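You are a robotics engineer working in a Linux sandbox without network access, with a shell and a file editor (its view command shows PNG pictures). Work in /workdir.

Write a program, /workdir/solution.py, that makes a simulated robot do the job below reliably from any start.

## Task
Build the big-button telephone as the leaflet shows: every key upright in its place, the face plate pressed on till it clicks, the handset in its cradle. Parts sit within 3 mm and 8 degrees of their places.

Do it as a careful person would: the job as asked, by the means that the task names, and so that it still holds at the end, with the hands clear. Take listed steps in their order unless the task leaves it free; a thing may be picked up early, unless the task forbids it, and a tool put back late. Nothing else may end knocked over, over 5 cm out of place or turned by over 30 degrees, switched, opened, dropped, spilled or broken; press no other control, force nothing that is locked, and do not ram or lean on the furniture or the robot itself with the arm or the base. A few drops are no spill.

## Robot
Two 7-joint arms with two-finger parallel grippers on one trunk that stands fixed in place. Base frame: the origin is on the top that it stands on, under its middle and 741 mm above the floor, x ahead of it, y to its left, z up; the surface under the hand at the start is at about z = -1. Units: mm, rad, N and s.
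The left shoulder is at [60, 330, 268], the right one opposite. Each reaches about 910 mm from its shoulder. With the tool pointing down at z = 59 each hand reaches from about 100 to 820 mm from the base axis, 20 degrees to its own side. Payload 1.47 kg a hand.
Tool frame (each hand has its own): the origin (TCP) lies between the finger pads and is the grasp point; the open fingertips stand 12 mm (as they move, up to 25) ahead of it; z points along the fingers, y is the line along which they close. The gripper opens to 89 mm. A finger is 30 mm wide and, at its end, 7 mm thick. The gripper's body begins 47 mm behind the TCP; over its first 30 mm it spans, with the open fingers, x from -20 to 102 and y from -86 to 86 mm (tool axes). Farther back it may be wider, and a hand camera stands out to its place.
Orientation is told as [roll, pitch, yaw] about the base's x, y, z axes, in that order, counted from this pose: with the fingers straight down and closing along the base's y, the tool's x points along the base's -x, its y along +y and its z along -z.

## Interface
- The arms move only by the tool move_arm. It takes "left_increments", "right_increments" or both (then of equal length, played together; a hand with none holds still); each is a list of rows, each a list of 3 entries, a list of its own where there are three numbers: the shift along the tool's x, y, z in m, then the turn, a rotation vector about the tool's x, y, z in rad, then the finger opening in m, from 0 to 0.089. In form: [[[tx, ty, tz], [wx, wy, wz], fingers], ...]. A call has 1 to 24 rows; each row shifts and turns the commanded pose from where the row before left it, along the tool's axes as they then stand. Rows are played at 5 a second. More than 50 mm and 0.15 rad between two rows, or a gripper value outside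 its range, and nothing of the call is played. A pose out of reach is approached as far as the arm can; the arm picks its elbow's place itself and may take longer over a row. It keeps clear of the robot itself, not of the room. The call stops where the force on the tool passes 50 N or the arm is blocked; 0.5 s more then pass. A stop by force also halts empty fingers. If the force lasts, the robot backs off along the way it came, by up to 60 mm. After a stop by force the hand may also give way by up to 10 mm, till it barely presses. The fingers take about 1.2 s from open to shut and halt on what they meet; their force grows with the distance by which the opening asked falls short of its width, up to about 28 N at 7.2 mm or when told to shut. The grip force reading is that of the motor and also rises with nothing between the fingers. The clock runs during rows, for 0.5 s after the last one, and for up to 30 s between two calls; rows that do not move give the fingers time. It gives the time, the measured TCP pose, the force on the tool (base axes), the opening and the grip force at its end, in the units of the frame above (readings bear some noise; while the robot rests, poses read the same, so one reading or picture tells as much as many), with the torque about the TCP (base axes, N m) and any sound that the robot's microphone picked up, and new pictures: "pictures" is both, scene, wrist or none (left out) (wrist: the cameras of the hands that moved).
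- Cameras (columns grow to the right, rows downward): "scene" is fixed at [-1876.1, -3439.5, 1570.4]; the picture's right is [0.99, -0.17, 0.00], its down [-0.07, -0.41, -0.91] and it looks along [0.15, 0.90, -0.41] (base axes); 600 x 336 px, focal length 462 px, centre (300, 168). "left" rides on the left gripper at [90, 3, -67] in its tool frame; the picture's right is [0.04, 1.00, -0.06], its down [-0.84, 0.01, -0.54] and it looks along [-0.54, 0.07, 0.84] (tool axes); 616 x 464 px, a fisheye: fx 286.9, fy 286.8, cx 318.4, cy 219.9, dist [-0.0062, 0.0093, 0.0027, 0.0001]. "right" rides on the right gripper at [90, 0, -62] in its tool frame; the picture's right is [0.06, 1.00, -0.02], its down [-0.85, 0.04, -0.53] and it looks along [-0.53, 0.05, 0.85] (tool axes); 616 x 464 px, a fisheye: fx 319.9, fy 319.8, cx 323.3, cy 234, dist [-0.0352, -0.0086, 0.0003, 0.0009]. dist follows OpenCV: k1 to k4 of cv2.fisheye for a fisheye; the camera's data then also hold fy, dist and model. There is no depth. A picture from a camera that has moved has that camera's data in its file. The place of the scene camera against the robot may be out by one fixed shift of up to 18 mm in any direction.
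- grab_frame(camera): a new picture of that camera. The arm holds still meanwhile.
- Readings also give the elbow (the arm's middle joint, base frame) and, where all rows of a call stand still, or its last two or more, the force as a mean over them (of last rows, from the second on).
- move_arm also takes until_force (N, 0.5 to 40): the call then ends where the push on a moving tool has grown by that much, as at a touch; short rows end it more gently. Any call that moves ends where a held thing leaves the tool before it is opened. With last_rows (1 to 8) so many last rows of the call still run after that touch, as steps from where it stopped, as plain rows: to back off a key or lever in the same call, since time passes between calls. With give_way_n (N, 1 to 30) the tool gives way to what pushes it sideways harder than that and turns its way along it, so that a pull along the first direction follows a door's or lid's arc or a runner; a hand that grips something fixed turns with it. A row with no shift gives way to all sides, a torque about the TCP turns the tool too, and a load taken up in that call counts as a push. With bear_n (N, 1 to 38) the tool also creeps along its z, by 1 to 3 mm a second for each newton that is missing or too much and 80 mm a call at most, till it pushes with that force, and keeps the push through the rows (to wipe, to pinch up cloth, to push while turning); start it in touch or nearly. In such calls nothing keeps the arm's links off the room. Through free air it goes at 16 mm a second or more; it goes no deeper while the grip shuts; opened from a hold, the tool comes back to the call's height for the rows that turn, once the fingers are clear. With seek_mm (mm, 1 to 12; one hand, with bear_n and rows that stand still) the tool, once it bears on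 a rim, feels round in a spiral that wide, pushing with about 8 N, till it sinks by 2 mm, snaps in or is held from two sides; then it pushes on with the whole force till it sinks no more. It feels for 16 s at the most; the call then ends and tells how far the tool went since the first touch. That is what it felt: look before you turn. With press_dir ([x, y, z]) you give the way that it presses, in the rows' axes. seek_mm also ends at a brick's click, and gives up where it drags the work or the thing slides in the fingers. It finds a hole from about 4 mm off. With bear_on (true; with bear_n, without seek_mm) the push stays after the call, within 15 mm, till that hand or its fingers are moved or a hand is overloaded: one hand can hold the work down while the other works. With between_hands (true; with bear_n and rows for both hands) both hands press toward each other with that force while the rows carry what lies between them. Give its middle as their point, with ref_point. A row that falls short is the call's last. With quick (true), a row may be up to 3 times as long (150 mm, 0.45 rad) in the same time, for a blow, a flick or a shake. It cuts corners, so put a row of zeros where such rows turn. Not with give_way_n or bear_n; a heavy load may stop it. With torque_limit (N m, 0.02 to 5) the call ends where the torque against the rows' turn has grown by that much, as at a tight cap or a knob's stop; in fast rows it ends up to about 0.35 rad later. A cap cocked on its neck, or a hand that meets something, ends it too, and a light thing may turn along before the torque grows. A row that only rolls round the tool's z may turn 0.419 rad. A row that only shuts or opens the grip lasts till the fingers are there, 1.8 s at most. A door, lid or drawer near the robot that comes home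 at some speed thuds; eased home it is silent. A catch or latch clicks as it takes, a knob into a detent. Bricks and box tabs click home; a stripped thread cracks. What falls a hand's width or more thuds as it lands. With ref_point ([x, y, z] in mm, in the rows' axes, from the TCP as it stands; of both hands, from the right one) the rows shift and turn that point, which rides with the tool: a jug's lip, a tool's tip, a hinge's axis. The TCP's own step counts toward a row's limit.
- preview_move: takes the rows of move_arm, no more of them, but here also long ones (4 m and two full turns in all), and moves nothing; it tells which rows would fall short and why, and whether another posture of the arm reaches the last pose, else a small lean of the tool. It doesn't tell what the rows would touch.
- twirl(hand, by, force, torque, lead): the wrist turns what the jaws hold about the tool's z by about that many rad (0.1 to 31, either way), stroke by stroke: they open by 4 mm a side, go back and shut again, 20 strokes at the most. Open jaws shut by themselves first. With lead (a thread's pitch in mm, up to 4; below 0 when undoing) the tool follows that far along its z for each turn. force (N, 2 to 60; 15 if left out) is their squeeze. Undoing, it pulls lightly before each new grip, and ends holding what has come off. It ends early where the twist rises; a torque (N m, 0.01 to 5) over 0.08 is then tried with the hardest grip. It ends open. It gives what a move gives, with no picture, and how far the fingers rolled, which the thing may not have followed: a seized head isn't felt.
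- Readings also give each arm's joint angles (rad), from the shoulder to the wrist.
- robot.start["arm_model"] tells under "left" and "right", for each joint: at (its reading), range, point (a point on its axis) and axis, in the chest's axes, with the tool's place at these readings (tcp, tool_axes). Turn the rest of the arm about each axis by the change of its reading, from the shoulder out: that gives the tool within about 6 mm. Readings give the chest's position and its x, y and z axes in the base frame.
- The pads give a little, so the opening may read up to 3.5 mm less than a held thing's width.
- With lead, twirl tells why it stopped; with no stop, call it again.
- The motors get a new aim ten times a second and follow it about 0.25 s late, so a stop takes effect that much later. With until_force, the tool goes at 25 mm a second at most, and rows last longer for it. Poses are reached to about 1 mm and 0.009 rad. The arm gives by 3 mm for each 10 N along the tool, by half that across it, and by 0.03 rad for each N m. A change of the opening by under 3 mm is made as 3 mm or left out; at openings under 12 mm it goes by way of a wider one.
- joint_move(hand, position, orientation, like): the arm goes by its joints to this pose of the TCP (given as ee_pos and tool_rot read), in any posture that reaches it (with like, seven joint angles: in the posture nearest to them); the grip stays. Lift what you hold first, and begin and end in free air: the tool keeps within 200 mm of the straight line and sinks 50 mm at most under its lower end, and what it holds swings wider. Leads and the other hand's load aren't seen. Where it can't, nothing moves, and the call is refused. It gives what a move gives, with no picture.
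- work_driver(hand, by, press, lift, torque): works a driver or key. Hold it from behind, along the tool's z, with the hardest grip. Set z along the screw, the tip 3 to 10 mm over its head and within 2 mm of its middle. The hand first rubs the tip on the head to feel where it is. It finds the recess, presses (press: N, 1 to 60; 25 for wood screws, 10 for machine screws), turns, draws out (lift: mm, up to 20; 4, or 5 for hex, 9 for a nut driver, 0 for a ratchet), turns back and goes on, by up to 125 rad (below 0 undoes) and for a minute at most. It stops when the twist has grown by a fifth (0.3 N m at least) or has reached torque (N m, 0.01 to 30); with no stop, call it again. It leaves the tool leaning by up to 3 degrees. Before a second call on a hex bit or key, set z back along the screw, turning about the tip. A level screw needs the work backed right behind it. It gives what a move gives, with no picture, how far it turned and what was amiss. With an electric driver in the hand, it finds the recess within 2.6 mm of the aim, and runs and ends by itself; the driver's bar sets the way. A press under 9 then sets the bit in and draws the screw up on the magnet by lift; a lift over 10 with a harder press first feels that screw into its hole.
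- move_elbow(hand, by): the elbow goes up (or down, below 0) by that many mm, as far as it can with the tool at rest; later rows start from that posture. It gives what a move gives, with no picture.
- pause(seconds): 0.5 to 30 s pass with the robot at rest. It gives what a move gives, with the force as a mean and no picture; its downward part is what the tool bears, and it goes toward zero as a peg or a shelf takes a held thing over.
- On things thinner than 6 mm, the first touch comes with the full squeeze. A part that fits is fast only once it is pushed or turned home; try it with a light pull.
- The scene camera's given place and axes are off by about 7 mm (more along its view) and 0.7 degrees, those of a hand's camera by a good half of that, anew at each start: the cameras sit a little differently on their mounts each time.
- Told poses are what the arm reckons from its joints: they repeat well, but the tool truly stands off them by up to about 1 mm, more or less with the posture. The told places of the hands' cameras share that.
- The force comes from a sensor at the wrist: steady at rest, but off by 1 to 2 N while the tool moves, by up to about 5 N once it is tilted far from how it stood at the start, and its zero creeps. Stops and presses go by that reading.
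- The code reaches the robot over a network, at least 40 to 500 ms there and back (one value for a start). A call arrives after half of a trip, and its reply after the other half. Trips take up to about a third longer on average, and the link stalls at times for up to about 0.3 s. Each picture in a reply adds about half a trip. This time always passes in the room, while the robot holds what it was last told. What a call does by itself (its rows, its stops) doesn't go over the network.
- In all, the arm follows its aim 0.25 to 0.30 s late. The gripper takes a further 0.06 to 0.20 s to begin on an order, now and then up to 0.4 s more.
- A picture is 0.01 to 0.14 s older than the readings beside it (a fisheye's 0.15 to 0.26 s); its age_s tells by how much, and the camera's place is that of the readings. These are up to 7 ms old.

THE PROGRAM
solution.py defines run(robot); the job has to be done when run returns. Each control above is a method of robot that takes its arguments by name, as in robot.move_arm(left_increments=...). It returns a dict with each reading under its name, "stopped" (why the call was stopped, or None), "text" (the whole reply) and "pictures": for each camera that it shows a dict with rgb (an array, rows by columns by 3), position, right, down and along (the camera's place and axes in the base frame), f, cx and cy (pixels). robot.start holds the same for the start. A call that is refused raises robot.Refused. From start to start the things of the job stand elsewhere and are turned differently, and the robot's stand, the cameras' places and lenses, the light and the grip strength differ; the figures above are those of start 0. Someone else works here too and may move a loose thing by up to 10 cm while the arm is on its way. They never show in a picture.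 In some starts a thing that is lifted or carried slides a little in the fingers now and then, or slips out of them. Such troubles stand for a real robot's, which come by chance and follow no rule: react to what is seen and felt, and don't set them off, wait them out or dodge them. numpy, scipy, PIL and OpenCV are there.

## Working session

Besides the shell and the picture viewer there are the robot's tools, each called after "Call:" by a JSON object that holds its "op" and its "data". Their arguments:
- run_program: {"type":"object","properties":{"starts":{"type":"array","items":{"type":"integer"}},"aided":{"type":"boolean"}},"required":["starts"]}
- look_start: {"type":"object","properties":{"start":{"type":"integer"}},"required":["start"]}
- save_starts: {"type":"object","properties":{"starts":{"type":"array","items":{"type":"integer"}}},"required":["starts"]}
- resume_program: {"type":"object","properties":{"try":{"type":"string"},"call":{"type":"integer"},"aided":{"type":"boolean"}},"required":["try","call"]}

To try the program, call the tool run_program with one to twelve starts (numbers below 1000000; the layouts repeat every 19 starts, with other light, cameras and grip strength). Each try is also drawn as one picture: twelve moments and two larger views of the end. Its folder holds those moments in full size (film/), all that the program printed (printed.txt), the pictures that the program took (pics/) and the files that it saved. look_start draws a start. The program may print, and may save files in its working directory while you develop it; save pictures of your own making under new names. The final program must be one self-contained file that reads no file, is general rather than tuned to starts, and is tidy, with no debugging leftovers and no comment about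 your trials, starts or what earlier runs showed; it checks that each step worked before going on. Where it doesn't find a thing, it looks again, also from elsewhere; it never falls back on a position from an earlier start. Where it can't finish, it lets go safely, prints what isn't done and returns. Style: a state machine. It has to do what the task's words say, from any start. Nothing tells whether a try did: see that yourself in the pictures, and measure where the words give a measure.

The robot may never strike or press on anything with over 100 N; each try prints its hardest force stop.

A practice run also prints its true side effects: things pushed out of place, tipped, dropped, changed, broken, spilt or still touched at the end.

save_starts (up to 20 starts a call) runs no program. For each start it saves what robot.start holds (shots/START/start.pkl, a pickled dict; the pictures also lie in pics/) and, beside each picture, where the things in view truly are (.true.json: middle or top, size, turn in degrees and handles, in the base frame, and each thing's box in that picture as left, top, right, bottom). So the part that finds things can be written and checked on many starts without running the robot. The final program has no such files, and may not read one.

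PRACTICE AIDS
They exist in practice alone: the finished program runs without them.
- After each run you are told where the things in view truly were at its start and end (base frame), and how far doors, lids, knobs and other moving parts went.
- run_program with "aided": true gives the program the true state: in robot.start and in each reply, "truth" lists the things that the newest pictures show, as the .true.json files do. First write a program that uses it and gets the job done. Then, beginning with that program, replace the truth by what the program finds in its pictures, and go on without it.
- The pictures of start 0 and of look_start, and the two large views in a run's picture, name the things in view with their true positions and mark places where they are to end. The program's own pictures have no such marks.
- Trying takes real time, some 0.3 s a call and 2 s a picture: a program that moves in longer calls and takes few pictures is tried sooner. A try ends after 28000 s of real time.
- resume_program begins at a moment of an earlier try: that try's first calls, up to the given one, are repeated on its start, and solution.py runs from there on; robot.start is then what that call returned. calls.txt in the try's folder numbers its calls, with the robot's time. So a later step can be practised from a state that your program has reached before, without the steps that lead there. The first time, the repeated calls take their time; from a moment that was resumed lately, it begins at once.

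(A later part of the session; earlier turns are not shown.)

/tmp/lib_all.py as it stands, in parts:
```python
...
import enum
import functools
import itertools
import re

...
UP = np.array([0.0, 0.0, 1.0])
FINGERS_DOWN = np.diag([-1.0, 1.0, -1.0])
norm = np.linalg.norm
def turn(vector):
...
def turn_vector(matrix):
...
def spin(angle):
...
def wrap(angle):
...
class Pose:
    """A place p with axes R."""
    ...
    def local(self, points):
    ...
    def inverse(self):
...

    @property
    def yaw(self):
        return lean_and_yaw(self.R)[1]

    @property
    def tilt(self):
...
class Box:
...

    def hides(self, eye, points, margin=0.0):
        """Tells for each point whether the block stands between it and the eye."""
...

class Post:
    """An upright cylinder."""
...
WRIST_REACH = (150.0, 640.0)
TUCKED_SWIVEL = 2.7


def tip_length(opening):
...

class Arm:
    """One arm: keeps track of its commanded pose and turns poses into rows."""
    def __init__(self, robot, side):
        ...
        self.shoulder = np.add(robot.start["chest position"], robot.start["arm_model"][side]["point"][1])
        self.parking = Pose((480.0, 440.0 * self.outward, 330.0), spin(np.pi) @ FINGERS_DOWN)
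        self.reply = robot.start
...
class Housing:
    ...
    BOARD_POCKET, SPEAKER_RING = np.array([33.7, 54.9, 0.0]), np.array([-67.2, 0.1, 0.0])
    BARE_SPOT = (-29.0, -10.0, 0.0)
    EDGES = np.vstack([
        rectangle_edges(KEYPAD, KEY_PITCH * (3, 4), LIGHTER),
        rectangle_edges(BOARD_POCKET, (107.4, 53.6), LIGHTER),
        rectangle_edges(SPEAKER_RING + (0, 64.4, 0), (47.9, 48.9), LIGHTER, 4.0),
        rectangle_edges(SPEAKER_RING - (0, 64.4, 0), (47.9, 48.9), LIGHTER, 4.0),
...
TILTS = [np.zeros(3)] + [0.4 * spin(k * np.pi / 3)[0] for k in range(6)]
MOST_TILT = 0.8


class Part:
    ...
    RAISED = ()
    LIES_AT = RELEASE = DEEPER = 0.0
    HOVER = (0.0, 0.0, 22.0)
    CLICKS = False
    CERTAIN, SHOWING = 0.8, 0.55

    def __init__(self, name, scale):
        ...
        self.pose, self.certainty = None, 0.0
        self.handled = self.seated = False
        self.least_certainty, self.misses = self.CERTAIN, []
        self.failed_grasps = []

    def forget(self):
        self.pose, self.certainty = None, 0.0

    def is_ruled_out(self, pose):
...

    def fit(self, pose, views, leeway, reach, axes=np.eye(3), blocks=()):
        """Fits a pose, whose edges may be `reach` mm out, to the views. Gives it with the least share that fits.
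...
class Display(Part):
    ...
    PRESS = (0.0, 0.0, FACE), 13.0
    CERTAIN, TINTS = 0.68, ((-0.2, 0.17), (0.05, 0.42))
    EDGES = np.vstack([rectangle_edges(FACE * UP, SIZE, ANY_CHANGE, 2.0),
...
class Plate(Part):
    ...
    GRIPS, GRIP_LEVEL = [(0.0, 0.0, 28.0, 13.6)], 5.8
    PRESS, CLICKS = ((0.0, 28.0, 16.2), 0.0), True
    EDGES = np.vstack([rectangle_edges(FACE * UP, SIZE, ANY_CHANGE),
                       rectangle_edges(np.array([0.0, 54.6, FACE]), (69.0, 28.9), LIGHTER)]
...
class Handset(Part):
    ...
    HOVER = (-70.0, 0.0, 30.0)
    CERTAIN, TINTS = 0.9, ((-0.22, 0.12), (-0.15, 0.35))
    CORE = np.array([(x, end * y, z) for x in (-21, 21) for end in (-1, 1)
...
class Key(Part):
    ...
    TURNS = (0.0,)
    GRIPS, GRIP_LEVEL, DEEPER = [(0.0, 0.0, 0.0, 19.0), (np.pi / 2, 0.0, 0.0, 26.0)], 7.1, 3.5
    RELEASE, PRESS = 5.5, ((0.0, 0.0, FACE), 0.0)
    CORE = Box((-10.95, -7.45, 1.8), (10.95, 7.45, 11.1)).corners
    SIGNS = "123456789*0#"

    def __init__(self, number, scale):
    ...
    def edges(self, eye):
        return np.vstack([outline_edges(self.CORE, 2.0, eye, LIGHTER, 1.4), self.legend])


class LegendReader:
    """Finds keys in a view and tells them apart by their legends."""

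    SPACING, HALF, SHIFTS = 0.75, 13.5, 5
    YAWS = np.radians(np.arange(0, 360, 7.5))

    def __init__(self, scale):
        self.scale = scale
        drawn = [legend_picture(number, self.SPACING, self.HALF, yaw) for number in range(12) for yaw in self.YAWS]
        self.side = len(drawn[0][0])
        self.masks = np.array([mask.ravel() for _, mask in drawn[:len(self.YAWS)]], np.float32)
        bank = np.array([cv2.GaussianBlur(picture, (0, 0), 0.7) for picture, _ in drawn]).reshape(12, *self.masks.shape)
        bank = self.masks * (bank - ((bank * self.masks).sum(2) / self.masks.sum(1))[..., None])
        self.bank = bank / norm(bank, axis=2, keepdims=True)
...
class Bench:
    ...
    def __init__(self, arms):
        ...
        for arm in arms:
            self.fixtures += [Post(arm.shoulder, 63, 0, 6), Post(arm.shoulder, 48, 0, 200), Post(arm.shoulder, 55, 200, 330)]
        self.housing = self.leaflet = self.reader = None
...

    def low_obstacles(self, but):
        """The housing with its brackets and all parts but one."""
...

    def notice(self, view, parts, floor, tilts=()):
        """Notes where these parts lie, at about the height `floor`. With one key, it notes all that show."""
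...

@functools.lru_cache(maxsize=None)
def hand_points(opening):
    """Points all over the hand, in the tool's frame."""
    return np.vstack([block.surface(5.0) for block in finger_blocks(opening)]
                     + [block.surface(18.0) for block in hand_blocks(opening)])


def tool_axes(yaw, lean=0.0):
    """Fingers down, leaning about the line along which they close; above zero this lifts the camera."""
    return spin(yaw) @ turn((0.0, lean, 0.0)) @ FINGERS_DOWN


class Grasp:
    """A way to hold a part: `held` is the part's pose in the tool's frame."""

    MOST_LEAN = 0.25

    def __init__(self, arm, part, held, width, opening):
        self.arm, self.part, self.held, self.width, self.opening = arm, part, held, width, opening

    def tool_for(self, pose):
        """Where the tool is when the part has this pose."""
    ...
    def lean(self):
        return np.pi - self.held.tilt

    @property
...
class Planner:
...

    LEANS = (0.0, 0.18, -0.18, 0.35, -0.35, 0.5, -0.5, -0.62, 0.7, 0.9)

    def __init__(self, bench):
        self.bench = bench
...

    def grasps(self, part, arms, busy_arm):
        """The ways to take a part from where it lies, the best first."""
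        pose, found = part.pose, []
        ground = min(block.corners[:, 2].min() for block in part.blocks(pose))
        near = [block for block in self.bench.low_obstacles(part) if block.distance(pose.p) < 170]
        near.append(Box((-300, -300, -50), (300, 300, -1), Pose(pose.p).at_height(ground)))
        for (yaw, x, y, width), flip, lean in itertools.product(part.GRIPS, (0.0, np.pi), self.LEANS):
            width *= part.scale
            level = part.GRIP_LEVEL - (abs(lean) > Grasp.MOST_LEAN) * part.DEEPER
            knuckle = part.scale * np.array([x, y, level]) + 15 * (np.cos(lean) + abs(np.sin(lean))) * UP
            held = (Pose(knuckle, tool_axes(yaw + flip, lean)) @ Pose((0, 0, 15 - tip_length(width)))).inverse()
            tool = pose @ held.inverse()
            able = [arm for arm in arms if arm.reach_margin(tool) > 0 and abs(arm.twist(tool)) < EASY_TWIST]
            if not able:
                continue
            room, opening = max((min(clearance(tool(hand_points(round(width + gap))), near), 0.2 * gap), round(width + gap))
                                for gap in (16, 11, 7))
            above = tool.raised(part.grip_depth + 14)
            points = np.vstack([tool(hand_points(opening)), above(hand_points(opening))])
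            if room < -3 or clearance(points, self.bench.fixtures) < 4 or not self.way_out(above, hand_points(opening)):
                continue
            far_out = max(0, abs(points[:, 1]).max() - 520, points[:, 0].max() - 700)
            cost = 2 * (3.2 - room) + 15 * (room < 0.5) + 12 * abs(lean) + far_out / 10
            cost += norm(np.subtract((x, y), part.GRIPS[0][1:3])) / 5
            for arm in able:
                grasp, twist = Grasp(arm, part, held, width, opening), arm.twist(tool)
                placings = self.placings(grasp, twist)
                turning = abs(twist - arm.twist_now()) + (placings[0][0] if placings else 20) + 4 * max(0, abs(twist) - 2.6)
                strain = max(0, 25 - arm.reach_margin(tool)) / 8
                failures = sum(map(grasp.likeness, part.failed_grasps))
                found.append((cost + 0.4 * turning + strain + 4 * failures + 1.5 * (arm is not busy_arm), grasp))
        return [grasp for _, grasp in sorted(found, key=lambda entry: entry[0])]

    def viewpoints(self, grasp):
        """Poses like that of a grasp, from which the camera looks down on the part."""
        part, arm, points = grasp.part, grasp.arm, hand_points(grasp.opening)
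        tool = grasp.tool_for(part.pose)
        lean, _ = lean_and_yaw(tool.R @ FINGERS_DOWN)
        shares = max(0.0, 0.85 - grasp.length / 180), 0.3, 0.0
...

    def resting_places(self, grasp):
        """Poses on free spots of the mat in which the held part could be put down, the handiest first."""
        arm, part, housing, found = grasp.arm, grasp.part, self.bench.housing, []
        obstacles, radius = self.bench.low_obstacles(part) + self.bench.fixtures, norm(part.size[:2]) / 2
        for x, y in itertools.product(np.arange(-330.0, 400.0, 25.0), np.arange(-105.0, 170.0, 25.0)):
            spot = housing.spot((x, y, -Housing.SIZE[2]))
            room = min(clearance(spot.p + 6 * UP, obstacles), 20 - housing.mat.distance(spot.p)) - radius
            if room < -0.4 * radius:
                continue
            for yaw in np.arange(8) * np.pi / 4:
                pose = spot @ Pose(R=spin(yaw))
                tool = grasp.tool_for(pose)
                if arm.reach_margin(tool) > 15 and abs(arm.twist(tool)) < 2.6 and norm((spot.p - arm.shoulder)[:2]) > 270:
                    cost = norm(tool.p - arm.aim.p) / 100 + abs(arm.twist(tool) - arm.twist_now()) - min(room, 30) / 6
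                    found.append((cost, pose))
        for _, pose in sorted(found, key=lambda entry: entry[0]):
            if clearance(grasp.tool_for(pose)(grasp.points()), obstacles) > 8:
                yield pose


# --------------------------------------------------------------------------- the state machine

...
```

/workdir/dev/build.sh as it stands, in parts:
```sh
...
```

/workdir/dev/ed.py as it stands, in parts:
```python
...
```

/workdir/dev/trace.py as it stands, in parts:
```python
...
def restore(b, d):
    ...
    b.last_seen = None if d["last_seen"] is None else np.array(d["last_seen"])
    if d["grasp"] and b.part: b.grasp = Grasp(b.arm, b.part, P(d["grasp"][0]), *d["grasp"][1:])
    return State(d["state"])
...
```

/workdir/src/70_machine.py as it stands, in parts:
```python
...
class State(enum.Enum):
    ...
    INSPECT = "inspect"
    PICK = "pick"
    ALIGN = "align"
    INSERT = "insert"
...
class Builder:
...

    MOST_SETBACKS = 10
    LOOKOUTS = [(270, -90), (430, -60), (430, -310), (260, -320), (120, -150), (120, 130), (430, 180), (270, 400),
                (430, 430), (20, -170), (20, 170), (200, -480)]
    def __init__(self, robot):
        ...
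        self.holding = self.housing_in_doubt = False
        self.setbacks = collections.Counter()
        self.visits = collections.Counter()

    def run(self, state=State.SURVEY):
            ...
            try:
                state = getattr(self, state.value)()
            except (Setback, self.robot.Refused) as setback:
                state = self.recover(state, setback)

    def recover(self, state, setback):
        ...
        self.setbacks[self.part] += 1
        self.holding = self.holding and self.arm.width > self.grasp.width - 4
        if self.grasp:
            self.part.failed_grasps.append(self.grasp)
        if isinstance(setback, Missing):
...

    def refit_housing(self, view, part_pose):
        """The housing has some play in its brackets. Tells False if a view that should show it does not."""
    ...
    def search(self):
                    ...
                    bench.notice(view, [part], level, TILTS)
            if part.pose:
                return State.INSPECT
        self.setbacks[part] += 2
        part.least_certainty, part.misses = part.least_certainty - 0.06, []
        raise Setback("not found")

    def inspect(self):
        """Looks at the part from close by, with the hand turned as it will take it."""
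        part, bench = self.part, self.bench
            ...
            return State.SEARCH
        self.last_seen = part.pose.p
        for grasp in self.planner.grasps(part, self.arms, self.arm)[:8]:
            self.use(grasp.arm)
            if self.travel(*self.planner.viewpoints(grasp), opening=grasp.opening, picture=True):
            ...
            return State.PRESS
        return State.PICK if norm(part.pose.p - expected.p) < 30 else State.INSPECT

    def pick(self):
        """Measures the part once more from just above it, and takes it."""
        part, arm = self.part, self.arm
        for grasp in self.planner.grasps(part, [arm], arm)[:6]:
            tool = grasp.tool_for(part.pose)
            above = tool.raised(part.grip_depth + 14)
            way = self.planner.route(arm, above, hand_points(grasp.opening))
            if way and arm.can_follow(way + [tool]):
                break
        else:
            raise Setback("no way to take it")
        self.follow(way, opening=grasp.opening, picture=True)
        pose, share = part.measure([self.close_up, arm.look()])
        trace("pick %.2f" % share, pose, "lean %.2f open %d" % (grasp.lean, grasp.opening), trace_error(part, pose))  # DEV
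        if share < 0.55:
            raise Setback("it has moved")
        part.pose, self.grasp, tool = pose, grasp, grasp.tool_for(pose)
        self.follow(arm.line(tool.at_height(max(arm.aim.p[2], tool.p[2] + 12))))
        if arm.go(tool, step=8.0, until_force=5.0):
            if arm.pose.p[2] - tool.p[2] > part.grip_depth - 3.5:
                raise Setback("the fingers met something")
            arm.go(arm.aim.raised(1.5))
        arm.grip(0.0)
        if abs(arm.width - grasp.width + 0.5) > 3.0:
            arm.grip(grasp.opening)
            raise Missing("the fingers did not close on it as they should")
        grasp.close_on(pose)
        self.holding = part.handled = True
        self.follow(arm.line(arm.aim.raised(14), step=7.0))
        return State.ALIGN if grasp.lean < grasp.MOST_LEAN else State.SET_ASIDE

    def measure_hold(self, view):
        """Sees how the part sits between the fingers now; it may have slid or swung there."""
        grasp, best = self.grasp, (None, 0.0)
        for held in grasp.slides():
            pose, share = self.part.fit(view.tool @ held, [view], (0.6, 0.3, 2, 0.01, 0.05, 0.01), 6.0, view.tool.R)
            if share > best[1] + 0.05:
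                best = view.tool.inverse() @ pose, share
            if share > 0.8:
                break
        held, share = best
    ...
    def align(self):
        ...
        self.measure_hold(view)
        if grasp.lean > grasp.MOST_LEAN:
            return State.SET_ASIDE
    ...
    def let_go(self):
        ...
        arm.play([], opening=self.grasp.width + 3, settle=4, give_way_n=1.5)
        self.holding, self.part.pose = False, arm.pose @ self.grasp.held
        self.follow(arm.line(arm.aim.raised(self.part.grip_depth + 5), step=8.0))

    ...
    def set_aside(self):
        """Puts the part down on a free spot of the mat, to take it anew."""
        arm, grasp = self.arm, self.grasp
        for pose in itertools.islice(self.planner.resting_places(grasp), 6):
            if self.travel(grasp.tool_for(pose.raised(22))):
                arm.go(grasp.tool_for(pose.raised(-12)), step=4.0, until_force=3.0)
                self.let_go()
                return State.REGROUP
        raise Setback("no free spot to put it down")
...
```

```bash
cd /workdir && cat > src/47_tumbled.py <<'E'


class Silhouette:
    """What a view shows round a spot: +1 where it is dark and no known block explains that, -1 where it is light."""

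    def __init__(self, view, spot, half, dark_blocks, light_blocks):
        self.eye, self.grid = view.camera.p, plane_grid(Pose(spot), half, half, 1.0)
        unlettered = cv2.morphologyEx(view.colours(self.grid).max(2), cv2.MORPH_OPEN, np.ones((6, 6)))
        darkness = np.clip((0.41 - unlettered / np.median(view.rgb.max(2))) / 0.08, -1, 1)
        dark, light = (np.min([block.entry(self.eye, self.grid, margin) for block in blocks], axis=0)
                       for blocks, margin in ((dark_blocks, 1.0), (light_blocks, 0.0)))
        darkness[(dark < light) & (darkness > 0)] = 0.0
        self.evidence = cv2.GaussianBlur(np.float32(darkness * view.sees(self.grid)), (0, 0), 1.0)

    def at(self, points):
        corner, rays = self.grid[0, 0], points - self.eye
        cells = np.float32(self.eye + rays * (corner[2] - self.eye[2]) / rays[..., 2:] - corner)
        return cv2.remap(self.evidence, cells[..., 0], cells[..., 1], cv2.INTER_LINEAR)

    def patches(self):
        """The middles of the dark patches that have about a key's size, the likeliest first."""
        dark = np.maximum(self.evidence, 0)
        likeness = cv2.GaussianBlur(dark, (0, 0), 6.0) - cv2.GaussianBlur(dark, (0, 0), 20.0)
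        likeness -= norm(self.grid - self.grid.mean((0, 1)), axis=-1) / 500
        return [self.grid[cell] for cell in peaks_of(likeness, 4, 25) if likeness[cell] > 0.1]


def fit_block(silhouettes, size, spot):
    """The pose of the block near a spot that covers the most of the dark in the silhouettes and the least of the light.

    Gives it with the shares of the block that show dark and light.
    """
    random, count = np.random.default_rng(0), 400
    face = np.array(list(itertools.product((-0.5, 0.5), *[np.linspace(-0.4, 0.4, 5)] * 2)))
    points = np.vstack([np.roll(face, axis, axis=1) for axis in range(3)]) * size
    areas = np.repeat(np.diag(size.prod() / size), len(face), axis=1)

    def cover(places, turns):
        axes = turn(turns)
        surface = places[:, None] + points @ axes.transpose(0, 2, 1)
        return (np.hstack([silhouette.at(surface) for silhouette in silhouettes]),
                np.hstack([abs((spot - seen.eye) @ axes) @ areas / norm(spot - seen.eye) for seen in silhouettes]))

    places, turns = spot + random.uniform(-1, 1, (count, 3)) * (15, 15, 25), random.normal(0, 1.5, (count, 3))
    scores = np.full(count, -np.inf)
    for spread in np.geomspace(6.0, 0.2, 60):
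        new_places = places + random.normal(0, spread, (count, 3))
        new_turns = turn_vector(turn(random.normal(0, spread / 10, (count, 3))) @ turn(turns))
        new_scores = np.multiply(*cover(new_places, new_turns)).sum(1)
        better = new_scores > scores
        places[better], turns[better], scores[better] = new_places[better], new_turns[better], new_scores[better]
        kept = np.argsort(-scores)[np.arange(count) % (count - 40)]
        places, turns, scores = places[kept], turns[kept], scores[kept]
    evidence, weights = cover(places[:1], turns[:1])
    return Pose(places[0], turn(turns[0])), *(np.average(np.maximum(sign * evidence, 0), weights=weights) for sign in (1, -1))
E
cat > /tmp/e.py <<'E'
from ed import *
between("10", "    def hides(self", "class Post", '''    def entry(self, eye, points, margin=0.0):
        """Where the ray from the eye through each point meets the block, in shares of the point's distance."""
        origin = self.pose.local(eye)
        ray = self.pose.local(points) - origin + 1e-9
        a, b = (-self.half - margin - origin) / ray, (self.half + margin - origin) / ray
        enters, leaves = np.minimum(a, b).max(-1), np.maximum(a, b).min(-1)
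        return np.where((enters < leaves) & (leaves > 0), enters, np.inf)

    def hides(self, eye, points, margin=0.0):
        return self.entry(eye, points, margin) < 1


''')
sub("10", "import functools\n", "import functools\nimport heapq\n")
# tool_axes and hand_points move to the arm's section
between("60", "@functools.lru_cache", "class Grasp", "")
sub("20", "class Arm:", '''@functools.lru_cache(maxsize=None)
def hand_points(opening):
    """Points all over the hand, in the tool's frame."""
    return np.vstack([block.surface(5.0) for block in finger_blocks(opening)]
                     + [block.surface(18.0) for block in hand_blocks(opening)])


def tool_axes(yaw, lean=0.0):
    """Fingers down, leaning about the line along which they close; above zero this lifts the camera."""
    return spin(yaw) @ turn((0.0, lean, 0.0)) @ FINGERS_DOWN


def pinch(point, yaw, lean, width):
    """The tool's pose with the pads over a point and their lowest corner level with it."""
    middle = point + 15 * (np.cos(lean) + abs(np.sin(lean))) * UP
    return Pose(middle, tool_axes(yaw, lean)) @ Pose((0.0, 0.0, 15 - tip_length(width)))


class Arm:''')
sub("20", "spin(np.pi) @ FINGERS_DOWN)", "tool_axes(np.pi))")
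sub("20", "TUCKED_SWIVEL = 2.7\n", "TUCKED_SWIVEL = 2.7\nLEANS = (0.0, 0.18, -0.18, 0.35, -0.35, 0.5, -0.5, -0.62, 0.75, 1.0)\n")
# parts
sub("45", "    CLICKS = False\n", "    CLICKS = CHATTERS = PALE = False\n")
sub("45", '''    def fit(self, pose, views''', '''    def holds(self):
        """Ways to pinch the part where it lies, as (tool's pose, width, drawback, whether the hold is a rough one)."""
        for (yaw, x, y, width), flip, lean in itertools.product(self.GRIPS, (0.0, np.pi), LEANS):
            tool = self.pose @ pinch(self.scale * np.array([x, y, self.GRIP_LEVEL]), yaw + flip, lean, self.scale * width)
            off_centre = norm(np.subtract((x, y), self.GRIPS[0][1:3]))
            yield tool, self.scale * width, 12 * abs(lean) + off_centre / 5, abs(lean) > MOST_LEAN

    def fit(self, pose, views''')
sub("45", "MOST_TILT = 0.8\n", "MOST_TILT = 0.8\nMOST_LEAN = 0.25\n")
sub("45", "    LIES_AT = RELEASE = DEEPER = 0.0", "    LIES_AT = RELEASE = 0.0")
sub("45", "GRIPS, GRIP_LEVEL, DEEPER = [(0.0, 0.0, 0.0, 19.0), (np.pi / 2, 0.0, 0.0, 26.0)], 7.1, 3.5", "GRIPS, GRIP_LEVEL = [(0.0, 0.0, 0.0, 19.0), (np.pi / 2, 0.0, 0.0, 26.0)], 7.1")
sub("45", '''LIGHTER, 1.4), self.legend])
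''', '''LIGHTER, 1.4), self.legend])

    def holds(self):
        """A key may lie any way up. Rough holds take what stands highest of it, even askew, with the pads upright."""
        if not self.tumbled:
            yield from (hold for hold in super().holds() if not hold[-1])
        surface = self.blocks(self.pose)[0].surface(2.0)
        axes = [axis for axis in np.vstack([self.pose.R.T, -self.pose.R.T]) if abs(axis[2]) < 0.6]
        for axis, askew, depth in itertools.product(axes, (0.0, 0.35, -0.35), (9.5, 7.0, 4.5)):
            yaw, level = np.arctan2(-axis[0], axis[1]) + askew, surface[:, 2].max() - depth
            upper = surface[surface[:, 2] > level] @ spin(yaw)
            middle, width = (upper[:, 0].mean(), (upper[:, 1].min() + upper[:, 1].max()) / 2, level), np.ptp(upper[:, 1])
            drawback = 16 + 12 * np.hypot(askew, axis[2]) - depth
            for lean in LEANS:
                yield pinch(spin(yaw) @ middle, yaw, lean, width), width, drawback + 4 * abs(lean), True
''')
sub("45", "        self.handled = self.seated = False\n", "        self.handled = self.seated = self.tumbled = False\n")
sub("45", '''    def forget(self):
        self.pose, self.certainty = None, 0.0
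''', '''    def forget(self):
        self.pose, self.certainty, self.tumbled = None, 0.0, False
''')
sub("45", "    CERTAIN, TINTS = 0.68,", "    PALE, CERTAIN, TINTS = True, 0.68,")
sub("45", "    CERTAIN, TINTS = 0.9,", "    PALE, CERTAIN, TINTS = True, 0.9,")
sub("45", "    PRESS, CLICKS = ((0.0, 28.0, 16.2), 0.0), True\n", "    PRESS = (0.0, 28.0, 16.2), 0.0\n    CLICKS = CHATTERS = True\n")
sub("45", '''    SIGNS = "123456789*0#"
''', '''    STEM = np.array([(-3.4, -2.3, -1.0), (3.4, 2.3, 9.5)])
    SIGNS = "123456789*0#"
''')
# housing
sub("40", '''    @property
    def mat(self):
        """The room over and under the mat, whose brackets hold the housing."""
        return Box(self.scale * np.array([-389, -134, -900]), self.scale * np.array([456, 193, 900]), self.pose)
''', '''    def block(self, corners):
        return Box(*(self.scale * np.array(corners)), self.pose)
''')
sub("40", '''    BARE_SPOT = (-29.0, -10.0, 0.0)
''', '''    BARE_SPOT = (-29.0, -10.0, 0.0)
    BODY, BRACKETS = ((-101, -94, -21), (101, 94, 0)), ((-110, -103, -21), (110, 103, -13))
    POCKET_MOUTH = (-20, 28, 0), (87.5, 82, 0)
    OVER_THE_MAT = (-389, -134, -900), (456, 193, 900)
''')
# bench
sub("50", "[Post(arm.shoulder, 63, 0, 6), Post(arm.shoulder, 48, 0, 200), Post(arm.shoulder, 55, 200, 330)]", "[Post(arm.shoulder, 64, -30, 200), Post(arm.shoulder, 70, 200, 330)]")
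between("50", "    def low_obstacles(self, but):", "    def notice(self", '''    def blocks_of(self, parts):
        return [block for part in parts if part.seated or part.pose
                for block in part.blocks(self.seat(part) if part.seated else part.pose)]

    def dark_and_pale(self, but):
        """The blocks of all that is known on the mat but one part: those that may show dark, and the pale ones."""
        housing, others = self.housing, [part for part in self.parts if part is not but]
        stems = [housing.block(key.SEAT + key.STEM) for key in self.keys if not key.seated]
        dark, pale = (self.blocks_of(part for part in others if part.PALE is shade) for shade in (False, True))
        return (dark + stems + [housing.block(Housing.BRACKETS), housing.block(Housing.POCKET_MOUTH)],
                pale + [housing.block(Housing.BODY)])

    def low_obstacles(self, but):
        return sum(self.dark_and_pale(but), [])

    def lies_awry(self, part):
        """Tells whether the part is a key that has come down tilted or on top of something."""
        return part in self.keys and part.handled and (part.pose.tilt > 0.3 or part.pose.p[2] > self.housing.floor + 7)

    def dark_patch(self, view, key, spot):
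        """The likeliest place round a spot for a key that shows no legend, or None."""
        spot = np.r_[spot[:2], self.housing.pose.p[2]]
        patches = Silhouette(view, spot, 130, *self.dark_and_pale(key)).patches()
        return next((patch for patch in patches if not key.is_ruled_out(Pose(patch))), None)

    def find_tumbled(self, views, key, spot):
        """The pose of a key that lies any way up near a spot, by views from several sides; or None."""
        spot = np.r_[spot[:2], self.housing.pose.p[2]]
        middle, dark, light = fit_block([Silhouette(view, spot, 70, *self.dark_and_pale(key)) for view in views], key.size, spot)

        def likelihood(pose):
            """The top is the face that shows the legend, or else the one that shows least."""
            facings = [pose.local(view.camera.p)[2] / norm(view.camera.p - pose.p) for view in views]
            return max([0.2 - 0.3 * max(facings)] + [self.reader.confirm(view, key, pose) or -1
                                                     for view, facing in zip(views, facings) if facing > 0.25])

        poses = [middle @ Pose(R=turn(np.pi * axis)) @ Pose(-key.size * UP / 2) for axis in np.eye(4, 3)]
        trace("tumbled dark %.2f light %.2f" % (dark, light), np.array(list(map(likelihood, poses))), max(poses, key=likelihood), trace_error(key, max(poses, key=likelihood)))  # DEV
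        self.last = dark, light, max(poses, key=likelihood)  # DEV
        return max(poses, key=likelihood) if dark > 0.25 and light < 0.15 else None

''')
# pilot
between("60", "class Grasp:", "    def tool_for", '''class Grasp:
    """A way to hold a part: `held` is its pose in the tool's frame. A rough one is good only for setting it aside."""

    def __init__(self, arm, part, held, width, rough):
        self.arm, self.part, self.held, self.width, self.rough = arm, part, held, width, rough
        self.opening = WIDE_OPEN

''')
sub("60", '''        return np.pi - self.held.tilt
''', '''        """The tool's lean when the part is upright."""
        return np.arctan2(self.held.R[0, 2], -self.held.R[2, 2])

    @property
    def resting_tool(self):
        """The tool's axes, at yaw zero, that bring the part as nearly upright as the hand can."""
        return Pose(R=tool_axes(0.0, min((self.lean, min(LEANS), max(LEANS)), key=lambda lean: (
            not min(LEANS) <= lean <= max(LEANS), abs(wrap(lean - self.lean))))))
''')
sub("60", '''    LEANS = (0.0, 0.18, -0.18, 0.35, -0.35, 0.5, -0.5, -0.62, 0.7, 0.9)

''', "")
between("60", "    def grasps(self, part", "    def viewpoints", '''    def grasps(self, part, arms, busy_arm):
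        """The ways to take a part from where it lies, the best first."""
        pose, queue = part.pose, []
        for (tool, width, cost, rough), arm in itertools.product(part.holds(), arms):
            twist, margin = arm.twist(tool), arm.reach_margin(tool)
            if margin > 0 and abs(twist) < EASY_TWIST:
                grasp = Grasp(arm, part, tool.inverse() @ pose, width, rough)
                placings = [] if rough else self.placings(grasp, twist)
                cost += 0.4 * abs(twist - arm.twist_now()) + (0.4 * placings[0][0] if placings else 8)
                cost += 1.6 * max(0, abs(twist) - 2.6) + max(0, 25 - margin) / 8 + 1.5 * (arm is not busy_arm)
                cost += 25 * max(0, (grasp.resting_tool @ grasp.held).tilt - 0.35)
                heapq.heappush(queue, (cost + 4 * sum(map(grasp.likeness, part.failed_grasps)), len(queue), grasp, False))

        ground = min(block.corners[:, 2].min() for block in part.blocks(pose))
        near = [block for block in self.bench.low_obstacles(part) if block.distance(pose.p) < 170]
        near.append(Box((-300, -300, -50), (300, 300, -1), Pose(pose.p).at_height(ground)))
        while queue:
            cost, order, grasp, fitted = heapq.heappop(queue)
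            if not fitted:
                heapq.heappush(queue, (cost + self.fit_in(grasp, grasp.tool_for(pose), near), order, grasp, True))
            elif np.isfinite(cost):
                yield grasp

    def fit_in(self, grasp, tool, obstacles):
        """Gives a grasp the opening that leaves the fingers the most room, and tells how awkward its place is."""
        above = tool.raised(grasp.part.grip_depth + 14)
        if not self.is_free(grasp.arm, tool, hand_points(round(grasp.width)), 4.0):
            return np.inf
        openings = [round(grasp.width + gap) for gap in (16, 11, 7)]
        room, grasp.opening = max((min(clearance(tool(hand_points(opening)), obstacles), 0.2 * (opening - grasp.width)), opening)
                                  for opening in openings)
        points = np.vstack([tool(hand_points(grasp.opening)), above(hand_points(grasp.opening))])
        if room < -3 or clearance(points, self.bench.fixtures) < 4 or not self.way_out(above, hand_points(grasp.opening)):
            return np.inf
        far_out = max(0, abs(points[:, 1]).max() - 520, points[:, 0].max() - 700)
        return 2 * (3.3 - room) + 30 * (room < 0.5) + far_out / 10

''')
between("60", "    def resting_places", None, '''    def resting_places(self, grasp):
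        """Tool poses that put the held part down on free spots of the mat, the handiest first."""
        arm, part, housing, found = grasp.arm, grasp.part, self.bench.housing, []
        obstacles, radius = self.bench.low_obstacles(part) + self.bench.fixtures, norm(part.size[:2]) / 2
        corners = part.blocks(grasp.resting_tool @ grasp.held)[0].corners
        resting = grasp.resting_tool.moved(-np.r_[corners.mean(0)[:2], corners[:, 2].min()])
        for x, y in itertools.product(np.arange(-330.0, 400.0, 25.0), np.arange(-105.0, 170.0, 25.0)):
            spot = housing.spot((x, y, -Housing.SIZE[2]))
            on_mat = -housing.block(Housing.OVER_THE_MAT).distance(spot.p)
            room = min(clearance(spot.p + 6 * UP, obstacles), on_mat + 0.2 * radius) - radius
            if room < -0.4 * radius or norm((spot.p - arm.shoulder)[:2]) < 270:
                continue
            for yaw in np.arange(8) * np.pi / 4:
                tool = spot @ Pose(R=spin(yaw)) @ resting
                if arm.reach_margin(tool) > 15 and abs(arm.twist(tool)) < 2.6:
                    cost = norm(tool.p - arm.aim.p) / 100 + abs(arm.twist(tool) - arm.twist_now()) - min(room, 30) / 6
                    found.append((cost, tool))
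        for _, tool in sorted(found, key=lambda entry: entry[0]):
            if clearance(tool(grasp.points()), obstacles) > 8:
                yield tool
''')
sub("60", '''        return Pose(R=tool_axes(0.0, min((self.lean, min(LEANS), max(LEANS)), key=lambda lean: (
            not min(LEANS) <= lean <= max(LEANS), abs(wrap(lean - self.lean))))))
''', '''        middle = (min(LEANS) + max(LEANS)) / 2
        return Pose(R=tool_axes(0.0, np.clip(middle + wrap(self.lean - middle), min(LEANS), max(LEANS))))
''')
E
PYTHONPATH=dev python3 /tmp/e.py && cat > /tmp/c.py <<'E'
import sys; sys.path.insert(0, "/workdir/dev")
from data import *
import off; off.trace=lambda *a: print(*a)
C={v.number:(s,v) for s,v,B,p in cases("016_start35",lambda s:s["name"]=="key 8")}
B,p=bench_of(C[63][0]["snap"]); ims=[]
t=time.process_time(); print(B.dark_patch(C[64][1],p,np.array([300,-20.])),time.process_time()-t)
for ns in ((61,63,65),(62,63,64),(60,62,66)):
    V=[C[n][1] for n in ns]; t=time.process_time(); P=B.find_tumbled(V,p,np.array([275,20.])); print(P and P(p.size*UP/2),time.process_time()-t)
    P=B.last[2]
    for v in V:
        ims.append(crop(v,P.p,30*v.pixels_per_mm(P.p),2.35/v.pixels_per_mm(P.p),[p.blocks(P)[0].corners])); ims.append(128+127*Silhouette(v,np.r_[275,20,28.],70,*B.dark_and_pale(p)).evidence[::-1])
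save("m.png",tile(ims,6))
E
export OMP_NUM_THREADS=1 OPENBLAS_NUM_THREADS=1; python3 /tmp/c.py
```

```text
[271.    24.    28.04] 0.21919109800000003
tumbled dark 0.63 light 0.01 [0.78 0.91 0.43 0.43] (267.2, 14.2, 25.8) yaw -90.6 tilt 27.6 
[269.47  16.3   31.68] 0.59814054
tumbled dark 0.70 light 0.05 [-0.06 -0.06  0.45  0.45] (270.4, 20.3, 30.1) yaw 10.4 tilt 143.5 
[267.8   17.32  24.79] 0.578538545
tumbled dark 0.52 light 0.01 [0.03 0.03 0.25 0.25] (256.3, 36.6, -51.4) yaw -131.9 tilt 128.8 
[258.26  31.82 -55.55] 0.5404604060000002
```

View /workdir/view/m.png

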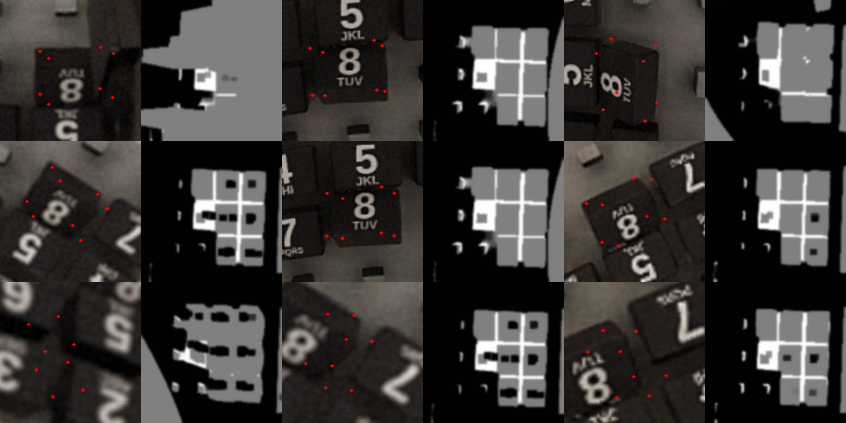

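```bash
cd /workdir && cat > /tmp/e.py <<'E'
from ed import *
sub("47", '''        darkness[(dark < light) & (darkness > 0)] = 0.0
        self.evidence = cv2.GaussianBlur(np.float32(darkness * view.sees(self.grid)), (0, 0), 1.0)
''', '''        explained = cv2.morphologyEx(np.uint8(dark < light), cv2.MORPH_CLOSE, np.ones((7, 7)))
        darkness[(explained > 0) & (darkness > 0)] = 0.0
        self.evidence = cv2.GaussianBlur(np.float32(darkness * view.sees(self.grid)), (0, 0), 1.0)
''')
sub("47", "np.ones((6, 6))", "np.ones((7, 7))")
sub("47", "def fit_block(silhouettes, size, spot):", "def fit_block(silhouettes, size, spot, solids):")
between("47", "    def cover(places, turns):", "    places, turns = spot +", '''    tops = np.float32(1e4 * (1 - np.min([solid.entry(spot + 1e4 * UP, silhouettes[0].grid) for solid in solids], axis=0)))
    tops, corner = np.maximum(tops, -30.0), silhouettes[0].grid[0, 0]

    def cover(places, turns):
        axes = turn(turns)
        surface = places[:, None] + points @ axes.transpose(0, 2, 1)
        x, y, z = np.float32(surface - corner).transpose(2, 0, 1)
        sunk = np.clip(cv2.remap(tops, x, y, cv2.INTER_LINEAR) - z, 0, 4) / 2
        return (np.hstack([silhouette.at(surface) - sunk for silhouette in silhouettes]),
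                np.hstack([abs((spot - seen.eye) @ axes) @ areas / norm(spot - seen.eye) for seen in silhouettes]))

''')
sub("50", '''        middle, dark, light = fit_block([Silhouette(view, spot, 70, *self.dark_and_pale(key)) for view in views], key.size, spot)
''', '''        silhouettes = [Silhouette(view, spot, 70, *self.dark_and_pale(key)) for view in views]
        middle, dark, light = fit_block(silhouettes, key.size, spot, self.stems() + self.seated_blocks())
''')
sub("50", '''        stems = [housing.block(key.SEAT + key.STEM) for key in self.keys if not key.seated]
''', "")
sub("50", "dark + stems +", "dark + self.stems() +")
sub("50", "    def dark_and_pale", '''    def stems(self):
        return [self.housing.block(key.SEAT + key.STEM) for key in self.keys if not key.seated]

    def dark_and_pale''')
# ---- machine
sub("70", '''    PICK = "pick"
''', '''    LOCATE = "locate"
    PICK = "pick"
''')
sub("70", "    MOST_SETBACKS = 10\n", "    MOST_SETBACKS, MOST_STEPS = 14, 120\n")
sub("70", '''        self.setbacks = collections.Counter()
        self.visits = collections.Counter()
''', '''        self.setbacks, self.steps, self.visits = (collections.Counter() for _ in range(3))
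''')
sub("70", '''            try:
                state = getattr(self, state.value)()
''', '''            self.steps[self.part] += 1
            if self.steps[self.part] > self.MOST_STEPS:
                state = State.WITHDRAW
            try:
                state = getattr(self, state.value)()
''')
sub("70", '''        self.holding = self.holding and self.arm.width > self.grasp.width - 4
        if self.grasp:
''', '''        if self.holding and self.arm.width < self.grasp.width / 2:
            self.holding = False
            self.part.forget()
        elif self.grasp:
''')
sub("70", '''    def refit_housing(self''', '''    def look_round(self, spot):
        """Slanting views of a spot from up to three sides."""
        arm, views = self.arm, []
        heading = np.arctan2(spot[1] - arm.shoulder[1], spot[0] - arm.shoulder[0])
        for twist in np.copysign(1.0, arm.twist_now()) * np.array([2.1, 0.0, -2.1]):
            for yaw in heading + np.pi + twist + np.array([0.0, 0.6, -0.6]):
                view = self.look_from(spot + spin(yaw) @ (-95, 0, 135), (yaw, 0.0))
                if view:
                    views.append(view)
                    break
        return views

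    def refit_housing(self''')
sub("70", '''            if part.pose:
                return State.INSPECT
        self.setbacks[part] += 2
''', '''            if part.pose:
                return State.INSPECT
            patch = bench.dark_patch(view, part, spot) if part.handled and part in bench.keys else None
            if patch is not None:
                self.last_seen = patch
                return State.LOCATE
        self.setbacks[part] += 2
''')
sub("70", '''        self.last_seen = part.pose.p
        for grasp in self.planner.grasps(part, self.arms, self.arm)[:8]:
''', '''        self.last_seen = part.pose(part.size * UP / 2)
        if bench.lies_awry(part):
            return State.LOCATE
        for grasp in itertools.islice(self.planner.grasps(part, self.arms, self.arm), 8):
''')
sub("70", '''        return State.PICK if norm(part.pose.p - expected.p) < 30 else State.INSPECT

''', '''        return State.INSPECT if norm(part.pose.p - expected.p) > 30 or bench.lies_awry(part) else State.PICK

    def locate(self):
        """Finds out how a key lies that has dropped; it may be on its side or on its face."""
        part, bench = self.part, self.bench
        spot = np.r_[self.last_seen[:2], bench.housing.pose.p[2]]
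        views = self.look_round(spot)
        part.pose = bench.find_tumbled(views, part, spot) if len(views) > 1 else None
        if not part.pose:
            raise Missing("no key shows there")
        if bench.is_started(part):
            return State.PRESS
        part.tumbled = bench.lies_awry(part)
        return State.PICK if part.tumbled else State.INSPECT

''')
between("70", "    def pick(self):", "    def measure_hold", '''    def pick(self):
        """Measures the part once more from just above it, and takes it."""
        part = self.part
        for grasp in itertools.islice(self.planner.grasps(part, self.arms if part.tumbled else [self.arm], self.arm), 10):
            self.use(grasp.arm)
            arm, tool = grasp.arm, grasp.tool_for(part.pose)
            way = self.planner.route(arm, tool.raised(part.grip_depth + 14), hand_points(grasp.opening))
            if way and arm.can_follow(way + [tool]):
                break
            part.failed_grasps.append(grasp)
        else:
            raise Setback("no way to take it")
        self.grasp = grasp
        self.follow(way, opening=grasp.opening, settle=3, picture=not part.tumbled)
        if not part.tumbled:
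            pose, share = part.measure([self.close_up, arm.look()])
            trace("pick %.2f" % share, pose, trace_error(part, pose))  # DEV
            if share < 0.55:
                raise Setback("it has moved")
            part.pose, tool = pose, grasp.tool_for(pose)
        trace("grasp lean %.2f width %.1f open %d rough %d left %.2f" % (grasp.lean, grasp.width, grasp.opening, grasp.rough, (grasp.resting_tool @ grasp.held).tilt))  # DEV
        self.follow(arm.line(tool.at_height(max(arm.aim.p[2], tool.p[2] + 12))))
        if arm.go(tool, step=8.0, until_force=5.0):
            if arm.pose.p[2] - tool.p[2] > part.grip_depth - 3.5:
                raise Setback("the fingers met something")
            arm.go(arm.aim.raised(1.5))
        self.take_up()
        return State.SET_ASIDE if grasp.rough else State.ALIGN

    def take_up(self):
        """Shuts the fingers and lifts. A part that chatters when it is clamped on its rest is lifted as they shut."""
        part, arm, grasp = self.part, self.arm, self.grasp
        grasp.close_on(part.pose)
        part.handled = True
        if part.CHATTERS:
            arm.grip(grasp.width + 3)
            arm.go(arm.aim.raised(6.0), step=1.5, opening=0.0)
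        else:
            arm.grip(0.0)
        if abs(arm.width - grasp.width + 0.5) > (0.4 * grasp.width if grasp.rough else 3.0):
            arm.grip(grasp.opening)
            raise Missing("the fingers did not close on it as they should")
        if grasp.rough:
            grasp.width = arm.width
        self.holding, part.misses = True, []
        self.follow(arm.line(arm.aim.raised(14), step=7.0))

''')
sub("70", "        if grasp.lean > grasp.MOST_LEAN:", "        if abs(grasp.lean) > MOST_LEAN:")
sub("70", '''        for pose in itertools.islice(self.planner.resting_places(grasp), 6):
            if self.travel(grasp.tool_for(pose.raised(22))):
                arm.go(grasp.tool_for(pose.raised(-12)), step=4.0, until_force=3.0)
                self.let_go()
''', '''        for tool in itertools.islice(self.planner.resting_places(grasp), 6):
            if self.travel(tool.raised(22)):
                arm.go(tool.raised(-12), step=4.0, until_force=3.0)
                self.let_go()
                if part.pose.tilt < 0.7:
                    part.pose = Pose(part.pose.p, spin(part.pose.yaw)).at_height(self.bench.housing.floor + part.LIES_AT)
''')
sub("70", '''to take it anew."""
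        arm, grasp = self.arm, self.grasp
''', '''as upright as the hand can turn it, to take it anew."""
        part, arm, grasp = self.part, self.arm, self.grasp
''')
sub("70", '''        self.holding, self.part.pose = False, arm.pose @ self.grasp.held
''', '''        self.holding = self.part.tumbled = False
        self.part.pose = arm.pose @ self.grasp.held
''')
sub("50", '''        spot = np.r_[spot[:2], self.housing.pose.p[2]]
        silhouettes =''', '''        silhouettes =''')
sub("60", '''        resting = grasp.resting_tool.moved(-np.r_[corners.mean(0)[:2], corners[:, 2].min()])
''', '''        resting = grasp.resting_tool.moved(-np.r_[corners.mean(0)[:2], grasp.resting_tool(grasp.points())[:, 2].min()])
''')
sub("/workdir/dev/trace.py", "Grasp(b.arm, b.part, P(d[\"grasp\"][0]), *d[\"grasp\"][1:])", "Grasp(b.arm, b.part, P(d[\"grasp\"][0]), d[\"grasp\"][1], False)")
E
PYTHONPATH=dev python3 /tmp/e.py && cat > dev/drops.py <<'E'

# practice drops: each listed part is let go once, on the move, somewhere over or near the housing
DROPPED = set(); RNG = [None]; WHICH = "key"
def HOOK(b, state):
    RNG[0] = rng = RNG[0] or np.random.default_rng(int(abs(b.robot.start["pictures"]["left"]["f"]) * 1000))
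    p = b.part
    if state is State.ALIGN and re.match(WHICH, p.name) and p not in DROPPED:
        DROPPED.add(p); H = b.bench.housing; arm = b.arm; g = b.grasp; kind = rng.choice(4, p=[.3, .35, .2, .15])
        yaws = b.planner.placings(g, arm.twist_now())
        if not yaws: return state
        T = g.tool_for(H.spot(p.SEAT * (1, 1, 0) + p.HOVER) @ Pose(R=spin(yaws[0][1])))
        if kind == 2: T = T.moved(H.spot(rng.uniform(-100, 100, 3) * (1, 1, 0)).p - b.bench.seat(p).p + 8 * UP)
        if kind == 3 and p in b.bench.keys: T = arm.aim.raised(25) @ Pose(R=turn((0, 1.1, 0)))
        way = b.planner.route(arm, T, g.points())
        if not way: return state
        over = [i for i, q in enumerate(way) if (abs(H.pose.local(q(g.held.p))[:2]) < 105 + p.size.max() / 4).all()] or [len(way) - 1]
        at = len(way) - 1 if kind > 1 else over[-1] - rng.integers(0, 3) if kind == 0 else rng.choice(over)
        way = way[:at + 2]
        if len(way) > 8: b.follow(way[:-8])
        rows = arm.rows(way[-8:])
        for r in rows[-(len(way) - at):]: r[2] = (g.width + 8) / 1000
        arm.reply = b.robot.move_arm(**{arm.side + "_increments": rows}); arm.aim = arm.pose; arm.grip(0.); b.last_seen = arm.pose(g.held.p)
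        arm.look(); print("    DROP", kind, p.name, b.last_seen, TRUTH.get(TRUE_NAME[p.name]))
        return b.recover(state, Setback("practice drop"))
    if p and not b.holding and (state is State.WITHDRAW or b.setbacks[p] > 6 or b.steps[p] > 45) and not p.seated:
        print("GAVE UP", p.name); b.bench.parts.remove(p); b.part = None; return State.CHOOSE if p in b.bench.keys else State.DONE
    if p and p.name == "face plate" and WHICH == "key": return State.DONE
    return state
_snap = snapshot
def snapshot(b, state):
    keep = b.bench.parts; b.bench.all = getattr(b.bench, "all", list(keep)); b.bench.parts = b.bench.all
    try: return _snap(b, state)
    finally: b.bench.parts = keep
E
dev/build.sh dev dev/drops.py; cat dev/t_plan.py
```

```text
2023 solution.py
"""grasps for every part at its true start pose"""
import sys; sys.path.insert(0, "/workdir/dev")
from off import *
for run in sys.argv[1:]:
    S = steps(run); B, _ = bench_of(S[0]["snap"]); T = pickle.load(open(f"/workdir/runs/{run}/w008.pkl", "rb"))["truth"]
    T = {**pickle.load(open(f"/workdir/runs/{run}/end.pkl", "rb"))["truth"], **T}
    arms = [FakeArm("left"), FakeArm("right")]
    for a, s in zip(arms, S[0]["snap"]["arms"]): a.twist_now = lambda: 0.0; a.camera_in_tool = Pose(*s[3])
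    for p in B.parts: p.pose = true_pose(T[TRUE_NAME[p.name]]).raised(-p.size[2] / 2)
    P = Planner(B)
    for p in B.parts:
        G = P.grasps(p, arms, arms[0])
        if not G or G[0].lean > .1: print(run, p.name, p.pose, [(g.arm.side[0], round(g.lean * np.sign(g.tool_for(p.pose).R[2, 0]), 2), int(np.degrees(g.arm.twist(g.tool_for(p.pose)))), len(list(P.viewpoints(g)))) for g in G[:8]].__repr__().replace("np.float64", ""))
        p.seated = True
```

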